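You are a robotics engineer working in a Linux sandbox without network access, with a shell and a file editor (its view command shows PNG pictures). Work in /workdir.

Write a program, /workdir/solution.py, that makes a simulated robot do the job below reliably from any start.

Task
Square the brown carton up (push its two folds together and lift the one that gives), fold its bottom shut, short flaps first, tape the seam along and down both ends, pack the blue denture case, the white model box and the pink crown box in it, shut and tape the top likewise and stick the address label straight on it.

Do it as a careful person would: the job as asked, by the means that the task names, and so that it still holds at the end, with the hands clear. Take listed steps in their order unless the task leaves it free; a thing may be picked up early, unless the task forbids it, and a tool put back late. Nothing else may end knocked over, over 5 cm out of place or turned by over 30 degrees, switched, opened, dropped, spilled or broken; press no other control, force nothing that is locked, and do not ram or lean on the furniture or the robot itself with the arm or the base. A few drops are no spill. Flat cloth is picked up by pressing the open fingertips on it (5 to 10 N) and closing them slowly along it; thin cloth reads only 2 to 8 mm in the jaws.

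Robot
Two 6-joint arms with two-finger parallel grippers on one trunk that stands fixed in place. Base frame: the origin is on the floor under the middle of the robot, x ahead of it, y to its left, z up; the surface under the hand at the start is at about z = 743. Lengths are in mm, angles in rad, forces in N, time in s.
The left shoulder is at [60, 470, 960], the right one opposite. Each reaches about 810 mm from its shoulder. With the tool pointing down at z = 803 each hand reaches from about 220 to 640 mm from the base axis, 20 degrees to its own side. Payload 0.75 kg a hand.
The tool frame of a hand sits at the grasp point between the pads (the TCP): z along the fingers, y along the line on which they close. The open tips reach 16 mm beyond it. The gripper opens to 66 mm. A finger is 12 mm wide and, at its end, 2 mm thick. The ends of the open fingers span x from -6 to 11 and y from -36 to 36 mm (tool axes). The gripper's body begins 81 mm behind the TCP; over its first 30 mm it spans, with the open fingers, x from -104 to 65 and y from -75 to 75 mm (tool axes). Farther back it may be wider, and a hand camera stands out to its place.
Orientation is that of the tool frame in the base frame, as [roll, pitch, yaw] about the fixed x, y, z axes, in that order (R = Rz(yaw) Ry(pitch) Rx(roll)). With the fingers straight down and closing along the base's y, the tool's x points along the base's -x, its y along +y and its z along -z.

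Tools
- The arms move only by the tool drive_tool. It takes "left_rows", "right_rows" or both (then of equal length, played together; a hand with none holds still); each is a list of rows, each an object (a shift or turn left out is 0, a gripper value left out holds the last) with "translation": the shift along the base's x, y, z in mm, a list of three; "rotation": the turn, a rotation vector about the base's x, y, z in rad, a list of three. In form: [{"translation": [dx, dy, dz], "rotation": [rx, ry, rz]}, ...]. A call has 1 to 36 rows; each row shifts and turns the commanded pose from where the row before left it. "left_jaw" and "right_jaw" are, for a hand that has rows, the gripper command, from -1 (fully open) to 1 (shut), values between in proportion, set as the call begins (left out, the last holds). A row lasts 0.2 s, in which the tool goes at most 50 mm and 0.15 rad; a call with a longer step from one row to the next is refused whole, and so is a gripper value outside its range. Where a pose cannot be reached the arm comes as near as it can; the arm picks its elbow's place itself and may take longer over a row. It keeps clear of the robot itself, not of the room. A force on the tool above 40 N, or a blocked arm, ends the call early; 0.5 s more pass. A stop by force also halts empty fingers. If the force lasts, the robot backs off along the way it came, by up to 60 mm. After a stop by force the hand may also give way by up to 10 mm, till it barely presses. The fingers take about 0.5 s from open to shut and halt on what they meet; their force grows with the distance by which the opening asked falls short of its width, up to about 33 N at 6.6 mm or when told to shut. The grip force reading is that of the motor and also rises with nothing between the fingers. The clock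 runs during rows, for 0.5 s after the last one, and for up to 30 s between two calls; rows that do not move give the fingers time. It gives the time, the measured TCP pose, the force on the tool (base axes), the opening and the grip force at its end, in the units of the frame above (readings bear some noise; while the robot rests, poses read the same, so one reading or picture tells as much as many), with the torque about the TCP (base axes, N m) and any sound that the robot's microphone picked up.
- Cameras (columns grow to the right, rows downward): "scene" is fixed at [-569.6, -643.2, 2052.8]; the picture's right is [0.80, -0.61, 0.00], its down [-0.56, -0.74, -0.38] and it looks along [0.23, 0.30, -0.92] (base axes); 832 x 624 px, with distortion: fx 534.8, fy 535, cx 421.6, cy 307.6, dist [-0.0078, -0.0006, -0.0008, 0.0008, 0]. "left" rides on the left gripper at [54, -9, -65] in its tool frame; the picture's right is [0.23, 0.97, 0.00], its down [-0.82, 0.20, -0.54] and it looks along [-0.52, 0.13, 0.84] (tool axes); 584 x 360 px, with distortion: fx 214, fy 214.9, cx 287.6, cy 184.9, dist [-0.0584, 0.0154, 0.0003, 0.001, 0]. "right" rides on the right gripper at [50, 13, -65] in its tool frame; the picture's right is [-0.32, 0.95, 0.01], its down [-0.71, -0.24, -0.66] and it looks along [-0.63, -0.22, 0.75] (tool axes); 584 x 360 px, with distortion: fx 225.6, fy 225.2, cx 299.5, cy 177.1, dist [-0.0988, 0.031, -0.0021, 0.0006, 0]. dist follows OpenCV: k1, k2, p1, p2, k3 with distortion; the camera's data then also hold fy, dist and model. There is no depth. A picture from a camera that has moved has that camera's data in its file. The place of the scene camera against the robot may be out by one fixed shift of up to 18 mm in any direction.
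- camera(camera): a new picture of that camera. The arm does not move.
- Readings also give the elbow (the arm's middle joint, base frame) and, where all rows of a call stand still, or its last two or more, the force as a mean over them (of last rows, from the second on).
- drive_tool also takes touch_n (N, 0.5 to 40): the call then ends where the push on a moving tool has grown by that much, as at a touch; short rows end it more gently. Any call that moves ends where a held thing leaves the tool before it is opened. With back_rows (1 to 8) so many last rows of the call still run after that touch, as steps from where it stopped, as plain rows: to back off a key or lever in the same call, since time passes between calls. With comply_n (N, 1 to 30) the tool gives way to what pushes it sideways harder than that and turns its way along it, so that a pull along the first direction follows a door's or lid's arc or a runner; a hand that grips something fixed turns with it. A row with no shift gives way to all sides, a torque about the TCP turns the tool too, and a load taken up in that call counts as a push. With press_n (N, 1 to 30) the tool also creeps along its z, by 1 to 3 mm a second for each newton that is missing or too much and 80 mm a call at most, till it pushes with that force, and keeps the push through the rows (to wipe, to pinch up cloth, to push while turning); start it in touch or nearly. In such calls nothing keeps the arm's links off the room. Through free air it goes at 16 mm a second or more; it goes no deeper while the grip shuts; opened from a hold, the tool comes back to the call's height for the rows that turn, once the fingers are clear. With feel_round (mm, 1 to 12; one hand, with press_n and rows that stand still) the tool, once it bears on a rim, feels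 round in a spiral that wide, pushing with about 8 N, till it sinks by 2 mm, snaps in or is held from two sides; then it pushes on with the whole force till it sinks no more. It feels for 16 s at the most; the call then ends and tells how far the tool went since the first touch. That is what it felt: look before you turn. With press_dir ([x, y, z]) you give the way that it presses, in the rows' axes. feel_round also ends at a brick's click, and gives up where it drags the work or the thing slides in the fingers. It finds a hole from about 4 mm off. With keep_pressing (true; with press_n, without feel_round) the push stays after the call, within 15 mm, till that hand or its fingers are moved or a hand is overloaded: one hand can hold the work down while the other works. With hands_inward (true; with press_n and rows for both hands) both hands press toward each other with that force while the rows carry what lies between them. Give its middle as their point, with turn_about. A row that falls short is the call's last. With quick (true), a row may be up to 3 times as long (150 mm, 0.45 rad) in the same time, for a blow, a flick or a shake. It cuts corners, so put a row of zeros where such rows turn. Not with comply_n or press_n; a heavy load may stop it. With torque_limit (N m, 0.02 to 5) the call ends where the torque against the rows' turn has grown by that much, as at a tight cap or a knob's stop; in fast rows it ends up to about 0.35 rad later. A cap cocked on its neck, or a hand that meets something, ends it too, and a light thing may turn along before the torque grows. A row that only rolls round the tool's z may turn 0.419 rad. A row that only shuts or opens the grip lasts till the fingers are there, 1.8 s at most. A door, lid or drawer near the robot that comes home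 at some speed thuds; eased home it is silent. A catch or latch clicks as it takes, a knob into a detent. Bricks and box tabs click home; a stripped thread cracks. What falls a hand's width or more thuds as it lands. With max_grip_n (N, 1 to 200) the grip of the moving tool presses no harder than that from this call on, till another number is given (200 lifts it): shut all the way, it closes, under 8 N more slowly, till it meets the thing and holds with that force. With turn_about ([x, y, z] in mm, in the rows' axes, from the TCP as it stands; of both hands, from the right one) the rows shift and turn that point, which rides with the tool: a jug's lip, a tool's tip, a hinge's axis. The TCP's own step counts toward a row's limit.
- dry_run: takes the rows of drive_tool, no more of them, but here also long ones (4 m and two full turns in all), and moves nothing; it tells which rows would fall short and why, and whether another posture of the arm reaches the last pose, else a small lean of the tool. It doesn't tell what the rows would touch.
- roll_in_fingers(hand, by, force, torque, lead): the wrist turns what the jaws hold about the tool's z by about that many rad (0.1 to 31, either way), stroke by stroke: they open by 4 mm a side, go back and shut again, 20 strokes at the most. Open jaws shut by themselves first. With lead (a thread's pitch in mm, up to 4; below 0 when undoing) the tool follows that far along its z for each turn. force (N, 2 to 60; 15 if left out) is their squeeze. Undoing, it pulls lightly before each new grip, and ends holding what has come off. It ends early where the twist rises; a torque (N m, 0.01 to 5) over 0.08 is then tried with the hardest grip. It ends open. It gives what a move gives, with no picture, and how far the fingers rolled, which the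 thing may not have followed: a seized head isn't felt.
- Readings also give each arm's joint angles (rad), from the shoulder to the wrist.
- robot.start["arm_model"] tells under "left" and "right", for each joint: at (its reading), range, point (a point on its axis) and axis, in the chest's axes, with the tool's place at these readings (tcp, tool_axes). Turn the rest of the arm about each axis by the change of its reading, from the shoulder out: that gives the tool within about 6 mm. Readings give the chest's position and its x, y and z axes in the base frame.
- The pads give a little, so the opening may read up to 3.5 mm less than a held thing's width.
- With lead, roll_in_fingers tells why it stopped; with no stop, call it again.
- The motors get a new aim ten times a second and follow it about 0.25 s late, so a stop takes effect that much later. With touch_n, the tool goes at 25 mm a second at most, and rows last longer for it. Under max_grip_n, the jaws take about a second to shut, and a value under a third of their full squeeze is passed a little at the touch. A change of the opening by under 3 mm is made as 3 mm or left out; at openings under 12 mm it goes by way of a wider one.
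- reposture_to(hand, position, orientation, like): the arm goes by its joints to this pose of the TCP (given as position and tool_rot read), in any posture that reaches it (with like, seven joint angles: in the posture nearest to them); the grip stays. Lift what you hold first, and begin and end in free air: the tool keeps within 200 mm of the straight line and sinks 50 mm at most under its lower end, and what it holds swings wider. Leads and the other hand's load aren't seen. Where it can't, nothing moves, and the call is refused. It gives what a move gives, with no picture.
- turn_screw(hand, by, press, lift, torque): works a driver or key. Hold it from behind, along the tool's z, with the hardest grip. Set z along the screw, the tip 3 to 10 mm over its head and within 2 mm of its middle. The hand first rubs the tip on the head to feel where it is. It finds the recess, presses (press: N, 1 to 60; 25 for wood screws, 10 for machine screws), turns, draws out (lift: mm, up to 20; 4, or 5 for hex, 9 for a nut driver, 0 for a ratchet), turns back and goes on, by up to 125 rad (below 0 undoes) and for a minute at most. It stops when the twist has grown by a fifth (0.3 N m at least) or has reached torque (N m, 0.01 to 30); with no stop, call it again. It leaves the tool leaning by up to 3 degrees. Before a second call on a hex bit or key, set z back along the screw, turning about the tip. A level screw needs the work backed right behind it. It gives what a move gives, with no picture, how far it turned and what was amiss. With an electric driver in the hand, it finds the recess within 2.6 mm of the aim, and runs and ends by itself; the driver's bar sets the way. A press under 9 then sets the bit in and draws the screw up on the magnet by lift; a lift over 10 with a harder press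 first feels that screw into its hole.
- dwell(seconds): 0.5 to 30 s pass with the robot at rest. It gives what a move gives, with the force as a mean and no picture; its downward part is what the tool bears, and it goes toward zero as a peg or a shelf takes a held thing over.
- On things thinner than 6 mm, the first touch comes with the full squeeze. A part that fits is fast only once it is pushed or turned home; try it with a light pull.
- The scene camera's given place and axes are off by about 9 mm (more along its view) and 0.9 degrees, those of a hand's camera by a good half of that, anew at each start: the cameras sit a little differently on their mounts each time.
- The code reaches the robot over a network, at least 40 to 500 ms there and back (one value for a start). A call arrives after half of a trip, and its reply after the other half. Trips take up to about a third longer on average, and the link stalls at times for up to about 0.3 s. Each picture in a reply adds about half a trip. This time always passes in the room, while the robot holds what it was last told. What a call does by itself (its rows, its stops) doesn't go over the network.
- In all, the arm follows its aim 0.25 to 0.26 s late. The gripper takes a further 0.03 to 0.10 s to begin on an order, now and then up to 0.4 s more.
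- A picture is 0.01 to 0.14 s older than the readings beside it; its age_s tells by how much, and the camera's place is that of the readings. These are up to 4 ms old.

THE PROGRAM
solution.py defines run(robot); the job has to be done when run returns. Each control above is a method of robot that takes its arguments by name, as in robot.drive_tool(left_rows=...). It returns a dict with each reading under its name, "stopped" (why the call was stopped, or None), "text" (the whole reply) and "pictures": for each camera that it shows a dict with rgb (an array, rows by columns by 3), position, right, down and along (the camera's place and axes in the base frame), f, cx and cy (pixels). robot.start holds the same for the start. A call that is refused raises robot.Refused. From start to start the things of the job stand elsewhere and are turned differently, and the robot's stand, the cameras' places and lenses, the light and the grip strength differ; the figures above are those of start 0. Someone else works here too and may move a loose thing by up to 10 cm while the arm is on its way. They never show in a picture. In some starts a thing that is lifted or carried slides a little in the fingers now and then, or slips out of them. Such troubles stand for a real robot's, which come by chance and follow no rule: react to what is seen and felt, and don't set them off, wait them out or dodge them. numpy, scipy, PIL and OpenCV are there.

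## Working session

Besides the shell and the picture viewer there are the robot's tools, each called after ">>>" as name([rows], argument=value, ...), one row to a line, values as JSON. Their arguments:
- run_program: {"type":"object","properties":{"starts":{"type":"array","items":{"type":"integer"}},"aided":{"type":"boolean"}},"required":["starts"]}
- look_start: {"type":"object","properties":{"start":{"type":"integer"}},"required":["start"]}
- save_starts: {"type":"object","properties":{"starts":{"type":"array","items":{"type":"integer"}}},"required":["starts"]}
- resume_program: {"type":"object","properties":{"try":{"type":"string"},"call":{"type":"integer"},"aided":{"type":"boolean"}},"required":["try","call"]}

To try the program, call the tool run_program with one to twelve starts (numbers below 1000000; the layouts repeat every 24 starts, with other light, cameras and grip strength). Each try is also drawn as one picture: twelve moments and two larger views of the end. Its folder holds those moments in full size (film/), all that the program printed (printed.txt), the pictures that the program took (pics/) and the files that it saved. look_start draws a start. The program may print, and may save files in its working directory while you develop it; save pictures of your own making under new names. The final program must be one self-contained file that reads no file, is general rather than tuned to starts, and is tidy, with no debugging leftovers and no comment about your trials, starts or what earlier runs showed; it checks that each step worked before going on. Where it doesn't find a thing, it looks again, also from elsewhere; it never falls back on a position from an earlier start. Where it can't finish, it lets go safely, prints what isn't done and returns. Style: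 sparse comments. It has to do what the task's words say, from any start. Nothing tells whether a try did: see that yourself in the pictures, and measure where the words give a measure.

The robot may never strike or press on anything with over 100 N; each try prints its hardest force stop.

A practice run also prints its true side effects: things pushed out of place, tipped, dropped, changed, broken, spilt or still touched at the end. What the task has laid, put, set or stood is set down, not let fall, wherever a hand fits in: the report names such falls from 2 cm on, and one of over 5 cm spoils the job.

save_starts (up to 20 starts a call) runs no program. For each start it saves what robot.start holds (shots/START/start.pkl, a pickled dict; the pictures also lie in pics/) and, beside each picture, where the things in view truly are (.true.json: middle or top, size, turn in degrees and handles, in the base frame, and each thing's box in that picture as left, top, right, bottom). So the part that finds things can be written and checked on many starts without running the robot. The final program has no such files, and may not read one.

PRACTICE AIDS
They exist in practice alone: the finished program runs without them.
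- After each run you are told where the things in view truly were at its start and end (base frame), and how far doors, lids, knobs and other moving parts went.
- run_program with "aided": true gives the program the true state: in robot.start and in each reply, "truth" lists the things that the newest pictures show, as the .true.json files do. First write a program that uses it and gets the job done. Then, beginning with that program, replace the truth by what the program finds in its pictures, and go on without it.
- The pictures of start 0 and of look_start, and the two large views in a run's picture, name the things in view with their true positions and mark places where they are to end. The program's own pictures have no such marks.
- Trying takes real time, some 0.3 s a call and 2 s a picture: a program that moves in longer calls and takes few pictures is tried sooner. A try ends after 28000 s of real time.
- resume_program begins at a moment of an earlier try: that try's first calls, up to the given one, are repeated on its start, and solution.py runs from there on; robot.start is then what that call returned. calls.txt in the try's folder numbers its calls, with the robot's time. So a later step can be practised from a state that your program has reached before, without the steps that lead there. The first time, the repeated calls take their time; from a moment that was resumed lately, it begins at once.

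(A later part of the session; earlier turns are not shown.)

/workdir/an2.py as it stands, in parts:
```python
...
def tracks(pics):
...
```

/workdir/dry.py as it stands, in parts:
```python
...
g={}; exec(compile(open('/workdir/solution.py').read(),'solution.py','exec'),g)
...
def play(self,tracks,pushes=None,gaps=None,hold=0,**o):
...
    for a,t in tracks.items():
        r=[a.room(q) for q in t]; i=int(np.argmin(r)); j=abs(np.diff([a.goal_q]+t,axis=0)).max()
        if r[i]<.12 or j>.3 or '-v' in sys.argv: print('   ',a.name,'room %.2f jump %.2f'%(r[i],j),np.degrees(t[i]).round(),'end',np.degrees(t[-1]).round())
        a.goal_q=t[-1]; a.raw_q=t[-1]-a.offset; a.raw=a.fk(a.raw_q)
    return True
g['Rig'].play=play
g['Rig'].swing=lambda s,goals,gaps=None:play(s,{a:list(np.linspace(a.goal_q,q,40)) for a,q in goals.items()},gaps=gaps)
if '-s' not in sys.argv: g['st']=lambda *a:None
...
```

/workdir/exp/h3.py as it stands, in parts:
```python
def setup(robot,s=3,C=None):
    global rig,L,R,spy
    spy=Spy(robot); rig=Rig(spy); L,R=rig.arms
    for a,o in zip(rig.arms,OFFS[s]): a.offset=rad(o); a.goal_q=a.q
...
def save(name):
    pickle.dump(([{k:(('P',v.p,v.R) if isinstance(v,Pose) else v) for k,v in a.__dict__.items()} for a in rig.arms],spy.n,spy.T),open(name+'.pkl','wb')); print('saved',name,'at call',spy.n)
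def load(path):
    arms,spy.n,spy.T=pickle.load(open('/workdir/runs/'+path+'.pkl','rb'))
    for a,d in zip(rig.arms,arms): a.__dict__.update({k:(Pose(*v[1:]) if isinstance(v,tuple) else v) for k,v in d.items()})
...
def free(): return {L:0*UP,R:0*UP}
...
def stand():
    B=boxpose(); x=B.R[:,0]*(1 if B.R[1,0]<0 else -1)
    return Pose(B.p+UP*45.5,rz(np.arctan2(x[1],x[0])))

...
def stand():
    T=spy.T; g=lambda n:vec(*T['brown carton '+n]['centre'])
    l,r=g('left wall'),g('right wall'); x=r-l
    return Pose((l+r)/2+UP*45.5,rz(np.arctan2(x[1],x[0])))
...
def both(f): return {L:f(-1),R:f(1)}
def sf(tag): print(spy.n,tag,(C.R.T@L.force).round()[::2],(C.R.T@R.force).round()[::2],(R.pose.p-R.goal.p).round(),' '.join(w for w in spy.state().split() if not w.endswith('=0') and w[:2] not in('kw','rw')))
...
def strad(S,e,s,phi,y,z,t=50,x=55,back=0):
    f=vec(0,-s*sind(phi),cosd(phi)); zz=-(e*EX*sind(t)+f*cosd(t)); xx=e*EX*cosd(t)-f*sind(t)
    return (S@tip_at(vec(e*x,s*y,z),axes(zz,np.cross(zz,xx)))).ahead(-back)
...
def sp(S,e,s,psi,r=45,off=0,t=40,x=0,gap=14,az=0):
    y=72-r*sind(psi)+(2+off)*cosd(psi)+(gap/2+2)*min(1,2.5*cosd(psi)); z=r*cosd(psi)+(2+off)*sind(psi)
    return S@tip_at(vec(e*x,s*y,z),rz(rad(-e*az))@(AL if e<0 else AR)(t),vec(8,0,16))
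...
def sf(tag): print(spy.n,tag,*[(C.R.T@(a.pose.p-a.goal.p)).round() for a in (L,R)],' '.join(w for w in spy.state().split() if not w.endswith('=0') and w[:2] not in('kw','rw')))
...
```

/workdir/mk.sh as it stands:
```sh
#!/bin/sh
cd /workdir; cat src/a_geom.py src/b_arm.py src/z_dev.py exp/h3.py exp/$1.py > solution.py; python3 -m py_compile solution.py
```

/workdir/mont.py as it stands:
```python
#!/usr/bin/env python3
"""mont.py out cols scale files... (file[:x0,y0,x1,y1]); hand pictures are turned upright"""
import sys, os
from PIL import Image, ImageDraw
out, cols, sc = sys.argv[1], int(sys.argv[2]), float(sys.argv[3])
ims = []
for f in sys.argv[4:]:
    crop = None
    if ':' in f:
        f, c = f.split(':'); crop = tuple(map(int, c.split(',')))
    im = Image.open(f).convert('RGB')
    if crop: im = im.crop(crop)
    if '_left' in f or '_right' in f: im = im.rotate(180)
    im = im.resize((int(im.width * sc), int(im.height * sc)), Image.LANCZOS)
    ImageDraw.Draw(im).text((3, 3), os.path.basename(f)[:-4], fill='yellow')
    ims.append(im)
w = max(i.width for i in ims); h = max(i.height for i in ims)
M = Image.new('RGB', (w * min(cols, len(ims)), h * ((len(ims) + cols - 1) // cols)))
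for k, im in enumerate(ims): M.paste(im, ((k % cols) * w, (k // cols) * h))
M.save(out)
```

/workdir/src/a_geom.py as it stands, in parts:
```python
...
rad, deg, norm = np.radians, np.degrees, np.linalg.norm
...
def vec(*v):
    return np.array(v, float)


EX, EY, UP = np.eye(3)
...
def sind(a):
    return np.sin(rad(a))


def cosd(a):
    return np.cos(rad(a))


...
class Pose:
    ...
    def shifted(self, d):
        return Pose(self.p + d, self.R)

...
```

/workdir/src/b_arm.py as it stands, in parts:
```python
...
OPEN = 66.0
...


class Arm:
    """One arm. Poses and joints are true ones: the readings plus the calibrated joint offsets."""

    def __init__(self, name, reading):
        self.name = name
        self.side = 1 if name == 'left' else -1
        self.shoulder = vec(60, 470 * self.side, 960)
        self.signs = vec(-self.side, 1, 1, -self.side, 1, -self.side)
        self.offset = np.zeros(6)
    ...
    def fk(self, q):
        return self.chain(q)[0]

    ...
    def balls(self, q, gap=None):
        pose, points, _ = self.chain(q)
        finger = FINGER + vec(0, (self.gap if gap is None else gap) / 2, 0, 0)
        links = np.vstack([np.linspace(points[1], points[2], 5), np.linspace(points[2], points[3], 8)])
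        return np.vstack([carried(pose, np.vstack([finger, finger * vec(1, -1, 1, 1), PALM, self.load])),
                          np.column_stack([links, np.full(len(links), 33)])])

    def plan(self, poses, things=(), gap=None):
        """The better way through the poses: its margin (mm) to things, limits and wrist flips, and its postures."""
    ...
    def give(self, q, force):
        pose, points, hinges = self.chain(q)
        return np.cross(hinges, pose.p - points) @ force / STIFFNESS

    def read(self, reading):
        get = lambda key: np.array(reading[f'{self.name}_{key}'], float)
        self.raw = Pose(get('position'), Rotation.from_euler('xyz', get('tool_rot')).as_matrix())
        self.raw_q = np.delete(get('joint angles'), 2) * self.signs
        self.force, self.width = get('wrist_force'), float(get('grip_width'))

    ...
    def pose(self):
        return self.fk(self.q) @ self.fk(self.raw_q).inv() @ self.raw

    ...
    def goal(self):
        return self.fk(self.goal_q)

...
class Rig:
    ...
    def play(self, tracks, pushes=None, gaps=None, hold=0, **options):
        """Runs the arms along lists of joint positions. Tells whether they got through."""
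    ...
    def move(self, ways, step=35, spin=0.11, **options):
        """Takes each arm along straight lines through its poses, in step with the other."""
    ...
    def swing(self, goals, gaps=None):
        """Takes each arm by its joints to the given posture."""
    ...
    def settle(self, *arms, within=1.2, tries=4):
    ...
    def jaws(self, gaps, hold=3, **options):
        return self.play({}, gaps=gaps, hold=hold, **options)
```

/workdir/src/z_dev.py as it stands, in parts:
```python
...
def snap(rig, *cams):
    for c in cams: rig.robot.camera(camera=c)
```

View /workdir/v/a.png

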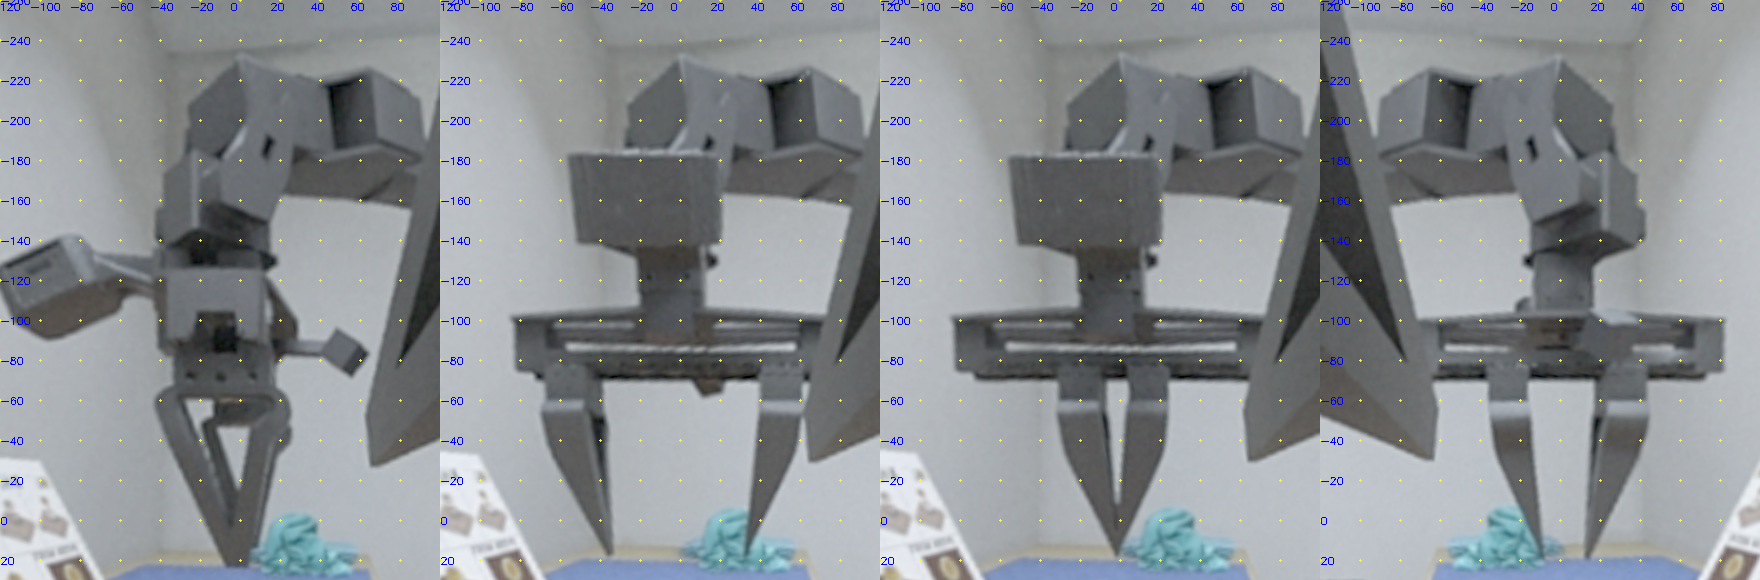

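```bash
cd /workdir; python3 - <<'E'
s=open('src/b_arm.py').read()
i=s.index('FINGER = '); j=s.index('class Arm')
s=s[:i]+'''FINGER = vec((2, 2, 11, 5), (1, 4, 0, 8), (-1, 7, -15, 12), (-12, 11, -35, 13), (6, 11, -35, 13), (-20, 13, -55, 14),
             (8, 13, -55, 14))
PALM = vec(*[(-7, y, -86, 21) for y in range(-56, 57, 28)], (0, 0, -115, 26), (0, 0, -148, 42), (0, 0, -200, 33),
           (52, 0, -72, 17), (-95, 0, -115, 29), (-55, 0, -118, 14))


'''+s[j:]
s=s.replace("np.full(len(links), 36)","np.full(len(links), 33)")
open('src/b_arm.py','w').write(s)
s=open('dry.py').read()
s=s.replace("    for a,t in tracks.items():\n","""    n=max([len(t) for t in tracks.values()]+[0]); at=lambda a,i:(tracks.get(a) or [a.goal_q])[min(i,len(tracks.get(a) or [0])-1)]
    for a,v in (gaps or {}).items(): a.gap=v
    cl=[g['clearance'](self.left.balls(at(self.left,i)),[self.right.balls(at(self.right,i))]) for i in range(n)]
    if cl and min(cl)<12: print('    arms %.0f at %d/%d'%(min(cl),np.argmin(cl),n),[f.lineno for f in __import__('traceback').extract_stack()[1:-1]])
    for a,t in tracks.items():
""",1).replace("for a,q in goals.items()})","for a,q in goals.items()},gaps=gaps)")
open('dry.py','w').write(s)
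E
cat >> exp/h3.py <<'E'
def shove2(poses,ns,f,most=10):
    rig.move(poses,step=7,pushes={a:ns[a]*f for a in ns})
    for _ in range(3):
        lag=sum((a.goal.p-a.pose.p)@ns[a] for a in ns)
        if abs(lag)<6: break
        soft=sum((a.fk(a.goal_q+a.give(a.goal_q,n)).p-a.goal.p)@n for a,n in ns.items())
        f=float(np.clip(f+.8*lag/soft,0,most)); rig.play({},pushes={a:ns[a]*f for a in ns},hold=1)
    return f
def longs(k=-1):
    S=stand()
    P=lambda phi,back=0,dy=0:both(lambda e:strad(S,e,k*e,phi,72-dy-2*sind(phi),2*cosd(phi),t=45,x=56,back=back))
    N=lambda psi,off=0,up=0:both(lambda e:sp(S,e,k*e,psi,r=57-psi/9,off=off,x=14,t=40,az=20 if e>0 else 0).shifted(UP*up))
    rig.swing({a:a.plan([P(0,110)[a],P(0)[a],P(20)[a],P(40)[a],P(62)[a]])[1][0] for a in (L,R)},gaps={L:30,R:30})
    rig.move(P(0,70,4)); rig.settle(L,R)
    rig.move(P(0,0,4),step=10,pushes={L:-UP*3,R:-UP*3}); sf('down')
    rig.move(P(0),gaps={L:0,R:0},hold=3); sf('pinch')
    for phi in (30,62):
        rig.move(P(phi),spin=.07); sf(phi)
    rig.jaws({L:22,R:22},hold=2); rig.move({a:[P(45,15)[a],P(35,75)[a]] for a in (L,R)},pushes=free()); sf('out'); S=stand()
    rig.swing({a:a.plan([N(25,20,50)[a],N(25)[a],N(90)[a]])[1][0] for a in (L,R)},gaps={L:14,R:14})
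    rig.move(N(25,15)); sf('by'); f=4
    for psi in (40,60,80,90):
        f=shove2(N(psi),both(lambda e:S.R@vec(0,-k*e*cosd(psi),-sind(psi))),f+.7); sf((psi,round(f,1)))
    rig.move({a:N(60) [a].shifted(UP*70) for a in (L,R)},pushes=free(),step=15,hold=2); sf('off')
E
cat > exp/e22.py <<'E'
def run(robot):
    setup(robot); load('026_start3/a')
    longs(); S=stand(); print(S.p,deg(S.yaw))
    rig.jaws({L:66,R:66}); snap(rig,'left'); save('b')
E
./mk.sh e22; python3 dry.py
```

```text
    left room 0.75 jump 0.39 [-44.  27.  91. -36.  22.  52.] end [-53.  25.  98.  65.  11. -34.]
    arms 6 at 1/2 [603, 599, 578, 321]
    arms 10 at 0/7 [603, 600, 321]
[412.5 -60.  903.5] -65.95182447986153
saved b at call 78
```

```bash
cd /workdir; sed -i 's/x=14,t=40,az=20/x=18,t=40,az=20/' exp/h3.py; ./mk.sh e22
```

```text
(no output)
```

>>> resume_program(try="026_start3", call=77, aided=true)

```text
start 3: the program ran to its end; ended at 211 s after 33 calls; force stops 1, the hardest at 40 N; side effects: wj carton back bottom is still touched; wj carton front bottom is still touched; picture: runs/040_start3/film.png
truly, at the start (base frame, mm): brown carton middle [384.0, -32.0, 743.0], turned -72.0 degrees; blue denture case middle [373.0, 136.0, 761.0], turned 132.0 degrees; brown carton inside top [347.0, -44.0, 815.0], turned -72.0 degrees; white model box middle [559.0, 181.0, 765.0], turned -59.0 degrees; pink crown box middle [458.0, 172.0, 754.0], turned 147.0 degrees; address label middle [696.0, 163.0, 816.0], turned -87.0 degrees; brown carton back bottom flap middle [351.0, -190.0, 752.0], turned to 0.0 degrees (shut 90.0, open 0.0); brown carton front bottom flap middle [307.0, -57.0, 743.0], turned to 0.0 degrees (shut 90.0, open 0.0);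 brown carton left bottom flap middle [301.0, -28.0, 749.0], turned to 0.0 degrees (shut 90.0, open 0.0); brown carton back wall middle [428.0, -164.0, 752.0], turned to 178.0 degrees (shut 90.0, open 0.0); brown carton left wall middle [375.0, -3.0, 749.0], turned to 2.0 degrees (shut 90.0, open 0.0); brown carton right bottom flap middle [365.0, -217.0, 745.0], turned to -0.0 degrees (shut 90.0, open 0.0); brown carton left top flap middle [448.0, 21.0, 749.0], turned to 0.0 degrees (shut 90.0, open 0.0); brown carton right wall middle [438.0, -193.0, 745.0], turned to 2.0 degrees (shut 90.0, open 0.0); brown carton back top flap middle [506.0, -139.0, 752.0], turned to 0.0 degrees (shut 90.0, open 0.0); brown carton front top flap middle [461.0, -6.0, 743.0], turned to 0.0 degrees (shut 90.0, open 0.0)
truly, at the end (base frame, mm): brown carton middle [379.0, -115.0, 918.0], turned -32.0 degrees; address label middle [696.0, 163.0, 816.0], turned -87.0 degrees; brown carton front bottom flap middle [385.0, -128.0, 998.0], turned to 3.0 degrees (shut 90.0, open 0.0); brown carton back bottom flap middle [462.0, -13.0, 1015.0], turned to 2.9 degrees (shut 90.0, open 0.0); brown carton left bottom flap middle [360.0, -30.0, 999.0], turned to 53.3 degrees (shut 90.0, open 0.0); brown carton right bottom flap middle [482.0, -103.0, 975.0], turned to 60.8 degrees (shut 90.0, open 0.0); brown carton back wall middle [459.0, 4.0, 936.0], turned to 91.4 degrees (shut 90.0, open 0.0); brown carton right wall middle [505.0, -108.0, 913.0], turned to 88.6 degrees (shut 90.0, open 0.0); brown carton front top flap middle [373.0, -103.0, 838.0], turned to -5.3 degrees (shut 90.0, open 0.0); brown carton left top flap middle [329.0, 11.0, 866.0], turned to 0.0 degrees (shut 90.0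, open 0.0); brown carton right top flap middle [500.0, -94.0, 836.0], turned to 0.2 degrees (shut 90.0, open 0.0); red tape gun middle [450.0, -368.0, 770.0], turned 13.0 degrees; carton leaflet middle [752.0, -158.0, 874.0], turned -92.0 degrees; label feeder middle [722.0, 164.0, 779.0], turned -87.0 degrees
truly, parts that move: brown carton back bottom flap turns from 90 (shut) to 0 (open) degrees: 0 at the start, -7 to 14.2 on the way, 2.9 at the end; brown carton front bottom flap turns from 90 (shut) to 0 (open) degrees: 0 at the start, -5.3 to 4.5 on the way, 3 at the end; brown carton left bottom flap turns from 90 (shut) to 0 (open) degrees: 0 at the start, 0 to 69.1 on the way, 53.3 at the end; brown carton back wall turns from 90 (shut) to 0 (open) degrees: 178 at the start, 89 to 178 on the way, 91.4 at the end; brown carton left wall turns from 90 (shut) to 0 (open) degrees: 2 at the start, 2 to 91 on the way, 88.7 at the end; brown carton right bottom flap turns from 90 (shut) to 0 (open) degrees: -0 at the start, -0 to 86.2 on the way, 60.8 at the end; brown carton left top flap turns from 90 (shut) to 0 (open) degrees: 0 at the start, 0 to 0 on the way, 0 at the end; brown carton right wall turns from 90 (shut) to 0 (open) degrees: 2 at the start, 2 to 91 on the way, 88.6 at the end
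85 down [-7. 16.  8.] [17. 11. 10.] C=[358, -79, 857] y-70 t90 fb=-5 ft=-5 kb=-7 lb=66 lw=85 rb=70
86 pinch [-7. 17.  7.] [13.  9.  7.] C=[359, -81, 858] y-69 t90 kb=-1 lb=61 lw=87 rb=78
87 30 [-15.  29.  12.] [18. 14. 10.] C=[369, -81, 857] y-65 t90 ft=-2 lb=64 lw=86 rb=79
88 62 [-13.  34.  28.] [23. 18. 28.] C=[376, -82, 860] y-66 t90 fb=2 ft=-3 kb=13 lb=67 lw=87 rb=85
   #90 stopped in row 5 (right hand): the held thing left the tool; the commanded pose is now the measured one
90 out [ 0. -1.  0.] [0. 0. 0.] C=[367, -132, 862] y-37 t92 fb=1 kb=1 lb=53 lw=88 rb=60
94 by [ 1.  3. 13.] [ 1. -0. -2.] C=[368, -134, 858] y-36 t90 fb=1 kb=1 lb=53 lw=87 rb=60
98 (40, 10.0) [-8. 22.  7.] [ 5. -3.  3.] C=[381, -125, 857] y-37 t90 fb=4 ft=-6 kb=5 kt=7 lb=53 lw=89 rb=60
102 (60, 10.0) [-15.  39.   5.] [ 6. -5.  8.] C=[385, -120, 856] y-37 t90 fb=4 ft=-11 kb=5 kt=13 lb=53 lw=89 rb=60
   #103 stopped in row 3 (right hand): the force on the tool passed its limit at 40 N (the readings are from after the stop); the commanded pose is now the measured one
103 (80, 10.7) [ 0. -0.  0.] [ 0. -0.  0.] C=[389, -110, 856] y-40 t91 fb=3 ft=-10 kb=3 kt=16 lb=53 lw=91 rb=60
107 (90, 10.0) [-29.  69.   7.] [ 5. -4. 14.] C=[393, -105, 857] y-39 t90 fb=4 ft=-6 kb=5 kt=7 lb=53 lw=89 rb=60
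108 off [-16.  52.  17.] [5. 0. 1.] C=[397, -104, 940] y-38 t81 fb=4 ft=-5 kb=4 kt=6 lb=53 lw=89 rb=61
[442.  -49.  996.5] -38.22043205485004
saved b at call 110
```

```bash
cd /workdir; python3 - <<'E'
s=open('exp/h3.py').read()
i=s.index('def longs('); a,b=s[:i],s[i:]
b=b.replace("k=-1","k=1").replace("t=45,x=56","t=50,x=58").replace("az=20 if","az=45 if")
b=b.replace("[P(0,110)[a],","[P(0)[a].shifted(UP*100),")
b=b.replace("""    rig.move(P(0,70,4)); rig.settle(L,R)
    rig.move(P(0,0,4),step=10,""","""    rig.move({a:p.shifted(UP*80) for a,p in P(0,8,3).items()}); rig.settle(L,R); rig.move({a:p.shifted(UP*24) for a,p in P(0,10,3).items()},step=12); sf('in')
    rig.move(P(0,0,3),step=8,""")
open('exp/h3.py','w').write(a+b)
E
./mk.sh e22; python3 dry.py
```

```text
    left room 0.78 jump 0.31 [-51.  25. 102. -85.  30.  70.] end [-51.  25. 102. -85.  30.  70.]
    arms 7 at 1/2 [603, 599, 578, 321]
    arms 9 at 0/7 [603, 600, 321]
[412.5 -60.  903.5] -65.95182447986153
saved b at call 78
```

>>> resume_program(try="026_start3", call=77, aided=true)

```text
start 3: the program ran to its end; ended at 212 s after 38 calls; force stops 1, the hardest at 54 N; side effects: wj carton front bottom is still touched; picture: runs/041_start3/film.png
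truly, at the start (base frame, mm): brown carton middle [384.0, -32.0, 743.0], turned -72.0 degrees; blue denture case middle [373.0, 136.0, 761.0], turned 132.0 degrees; brown carton inside top [347.0, -44.0, 815.0], turned -72.0 degrees; white model box middle [559.0, 181.0, 765.0], turned -59.0 degrees; pink crown box middle [458.0, 172.0, 754.0], turned 147.0 degrees; address label middle [696.0, 163.0, 816.0], turned -87.0 degrees; brown carton back bottom flap middle [351.0, -190.0, 752.0], turned to 0.0 degrees (shut 90.0, open 0.0); brown carton front bottom flap middle [307.0, -57.0, 743.0], turned to 0.0 degrees (shut 90.0, open 0.0); brown carton left bottom flap middle [301.0, -28.0, 749.0], turned to 0.0 degrees (shut 90.0, open 0.0); brown carton back wall middle [428.0, -164.0, 752.0], turned to 178.0 degrees (shut 90.0, open 0.0); brown carton left wall middle [375.0, -3.0, 749.0], turned to 2.0 degrees (shut 90.0, open 0.0); brown carton right bottom flap middle [365.0, -217.0, 745.0], turned to -0.0 degrees (shut 90.0, open 0.0); brown carton left top flap middle [448.0, 21.0, 749.0], turned to 0.0 degrees (shut 90.0, open 0.0); brown carton right wall middle [438.0, -193.0, 745.0], turned to 2.0 degrees (shut 90.0, open 0.0); brown carton back top flap middle [506.0, -139.0, 752.0], turned to 0.0 degrees (shut 90.0, open 0.0); brown carton front top flap middle [461.0, -6.0, 743.0], turned to 0.0 degrees (shut 90.0, open 0.0)
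truly, at the end (base frame, mm): brown carton middle [372.0, -88.0, 911.0], turned -75.0 degrees; blue denture case middle [381.0, 145.0, 761.0], turned 136.0 degrees; address label middle [696.0, 163.0, 816.0], turned -87.0 degrees; brown carton front bottom flap middle [418.0, -76.0, 975.0], turned to 20.8 degrees (shut 90.0, open 0.0); brown carton back bottom flap middle [512.0, -50.0, 922.0], turned to 33.2 degrees (shut 90.0, open 0.0); brown carton right bottom flap middle [471.0, -130.0, 918.0], turned to 84.7 degrees (shut 90.0, open 0.0); brown carton right wall middle [461.0, -170.0, 878.0], turned to 89.9 degrees (shut 90.0, open 0.0); brown carton back wall middle [496.0, -55.0, 845.0], turned to 90.1 degrees (shut 90.0, open 0.0); brown carton front top flap middle [337.0, -98.0, 838.0], turned to 1.2 degrees (shut 90.0, open 0.0); brown carton right top flap middle [427.0, -179.0, 809.0], turned to 0.2 degrees (shut 90.0, open 0.0); carton leaflet middle [752.0, -158.0, 874.0], turned -92.0 degrees; red tape gun middle [450.0, -368.0, 770.0], turned 13.0 degrees; label feeder middle [722.0, 164.0, 779.0], turned -87.0 degrees
truly, parts that move: brown carton back bottom flap turns from 90 (shut) to 0 (open) degrees: 0 at the start, -1.4 to 62.2 on the way, 33.2 at the end; brown carton front bottom flap turns from 90 (shut) to 0 (open) degrees: 0 at the start, -1.5 to 47.7 on the way, 20.8 at the end; brown carton left bottom flap turns from 90 (shut) to 0 (open) degrees: 0 at the start, 0 to 130 on the way, 84.7 at the end; brown carton back wall turns from 90 (shut) to 0 (open) degrees: 178 at the start, 88.1 to 178 on the way, 90.1 at the end; brown carton left wall turns from 90 (shut) to 0 (open) degrees: 2 at the start, 2 to 91.9 on the way, 89.9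 at the end; brown carton right bottom flap turns from 90 (shut) to 0 (open) degrees: -0 at the start, -0 to 144.8 on the way, 84.7 at the end; brown carton left top flap turns from 90 (shut) to 0 (open) degrees: 0 at the start, 0 to 0 on the way, 0 at the end; brown carton right wall turns from 90 (shut) to 0 (open) degrees: 2 at the start, 2 to 91.9 on the way, 89.9 at the end
86 in [ 0. -1.  1.] [-2.  0.  5.] C=[346, -86, 858] y-66 t90 fb=-1 kb=-1 kt=1 lb=53 lw=86 rb=60
87 down [-0. -0.  2.] [1. 0. 2.] C=[346, -86, 858] y-66 t90 fb=-1 kb=-1 kt=1 lb=88 lw=87 rb=91
88 pinch [-0. -0.  1.] [-1. -2.  1.] C=[346, -86, 858] y-66 t90 kb=-1 kt=1 lb=85 lw=88 rb=93
89 30 [0. 2. 2.] [-2. -1.  2.] C=[347, -86, 858] y-66 t90 fb=26 kb=23 kt=1 lb=88 lw=88 rb=93
   #90 stopped in row 8 (right hand): the force on the tool passed its limit at 54 N (the readings are from after the stop); the commanded pose is now the measured one
90 62 [ 0. -0. -0.] [-0. -0.  0.] C=[350, -86, 858] y-67 t90 fb=47 ft=-1 kb=50 kt=2 lb=130 lw=89 rb=144
92 out [ 4. -2. 13.] [ 1.  4. 11.] C=[369, -83, 858] y-78 t90 fb=17 kb=18 lb=82 lw=89 rb=83
96 by [ 0. -2.  3.] [ 1.  4. 12.] C=[397, -97, 861] y-69 t92 fb=17 kb=23 kt=2 lb=81 lw=89 rb=83
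100 (40, 3.2) [-3. 15.  0.] [-4. -1.  4.] C=[399, -84, 858] y-75 t90 fb=30 ft=1 kb=50 kt=2 lb=87 lw=91 rb=86
104 (60, 7.6) [0. 4. 3.] [-3.  1.  6.] C=[397, -85, 858] y-75 t90 fb=37 ft=2 kb=62 lb=88 lw=90 rb=87
108 (80, 10.0) [-0. -4. 19.] [-1. 10. 24.] C=[397, -85, 857] y-75 t90 fb=39 ft=2 kb=60 lb=88 lw=91 rb=87
112 (90, 10.0) [ 1. -6. 27.] [ 2. 16. 33.] C=[399, -86, 857] y-75 t90 fb=39 ft=1 kb=60 kt=1 lb=88 lw=91 rb=87
113 off [-0.  1. -1.] [ 0. -0.  1.] C=[356, -93, 902] y-75 t111 fb=20 ft=1 kb=33 lb=84 lw=89 rb=84
[420.5 -75.  921.5] -74.86863008834868
saved b at call 115
```

```bash
cd /workdir; ls runs/041_start3/film; tail -26 runs/041_start3/calls.txt | tr '\n' ';'; ./mont.py v/a.png 3 3 $(for f in $(ls runs/041_start3/film/* | tail -6); do echo $f:330,110,520,270; done)
```

```text
00_155s.png
01_163s.png
02_163s.png
03_173s.png
04_173s.png
05_183s.png
06_183s.png
07_193s.png
08_193s.png
09_203s.png
10_203s.png
11_212s.png
90 177.3 s drive_tool;91 178.6 s drive_tool;92 180.4 s drive_tool;93 182.5 s reposture_to;94 185.9 s reposture_to;95 187.6 s drive_tool;96 188.7 s drive_tool;97 190.4 s drive_tool;98 191.5 s drive_tool;99 192.7 s drive_tool;100 193.8 s drive_tool;101 195.1 s drive_tool;102 196.2 s drive_tool;103 197.3 s drive_tool;104 198.4 s drive_tool;105 199.7 s drive_tool;106 200.9 s drive_tool;107 202.0 s drive_tool;108 203.1 s drive_tool;109 204.3 s drive_tool;110 205.4 s drive_tool;111 206.6 s drive_tool;112 207.6 s drive_tool;113 210.1 s drive_tool;114 211.8 s drive_tool;115 212.0 s camera;
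```

View /workdir/v/a.png

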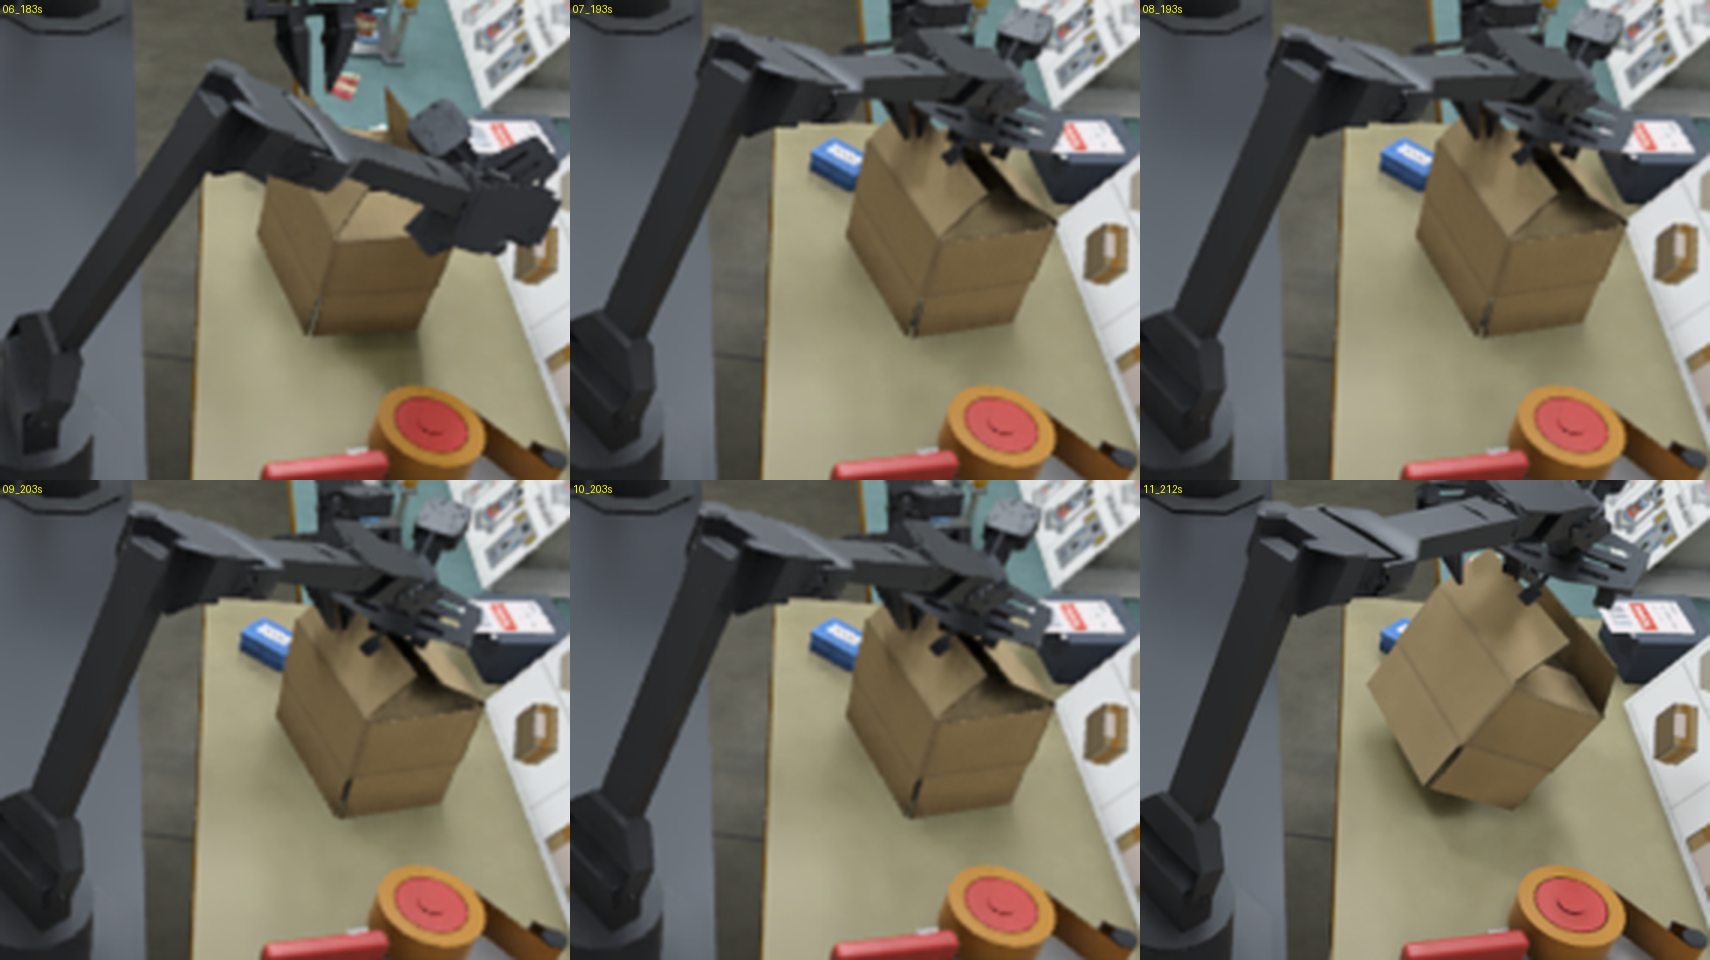

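```bash
cd /workdir
cat >> exp/h3.py <<'E'
def longs():
    S=stand()
    P=lambda phi,back=0,dy=0,r=4:both(lambda e:strad(S,e,e,phi,72-dy-r*sind(phi),r*cosd(phi),t=47,x=66,back=back))
    N=lambda psi,off=0,up=0:both(lambda e:sp(S,e,-e,psi,r=55-psi/7,off=off,x=20,t=40,az=10 if e>0 else 0).shifted(UP*up))
    rig.swing({a:a.plan([P(0)[a].shifted(UP*100),P(0)[a],P(20)[a],P(48)[a]])[1][0] for a in (L,R)},gaps={L:30,R:30})
    rig.move({a:p.shifted(UP*80) for a,p in P(0,6,3).items()}); rig.settle(L,R); rig.move({a:p.shifted(UP*18) for a,p in P(0,7,3).items()},step=12)
    rig.move(P(0,0,3),step=8,pushes={L:-UP*4,R:-UP*4}); sf('down')
    rig.move(P(0),gaps={L:0,R:0},hold=3)
    for phi in (30,48):
        rig.move(P(phi),spin=.07); sf(phi)
    rig.move(P(22),pushes=free()); sf('back')
    rig.jaws({L:20,R:20},hold=2); rig.move(P(22,10,0,100),step=20); sf('out'); S=stand()
    rig.swing({a:a.plan([N(20,25,60)[a],N(25)[a],N(90)[a]])[1][0] for a in (L,R)},gaps={L:14,R:14}); save('a')
    rig.move(N(20,15)); sf('by'); f=4
    for psi in (35,55,75,88):
        f=shove2(N(psi),both(lambda e:S.R@vec(0,e*cosd(psi),-sind(psi))),f+.7); sf((psi,round(f,1)))
    rig.move({a:N(60) [a].shifted(UP*70) for a in (L,R)},pushes=free(),step=15,hold=2); sf('off')
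E
./mk.sh e22; python3 dry.py
```

```text
saved a at call 77
[412.5 -60.  903.5] -65.95182447986153
saved b at call 78
```

```bash
cd /workdir && ls
```

```text
__pycache__
an1.py
an2.py
an3.py
dry.py
exp
last.sh
lay.py
mk.sh
mont.py
ortho.py
pics
plot.py
runs
shots
solution.py
src
start0
v
```

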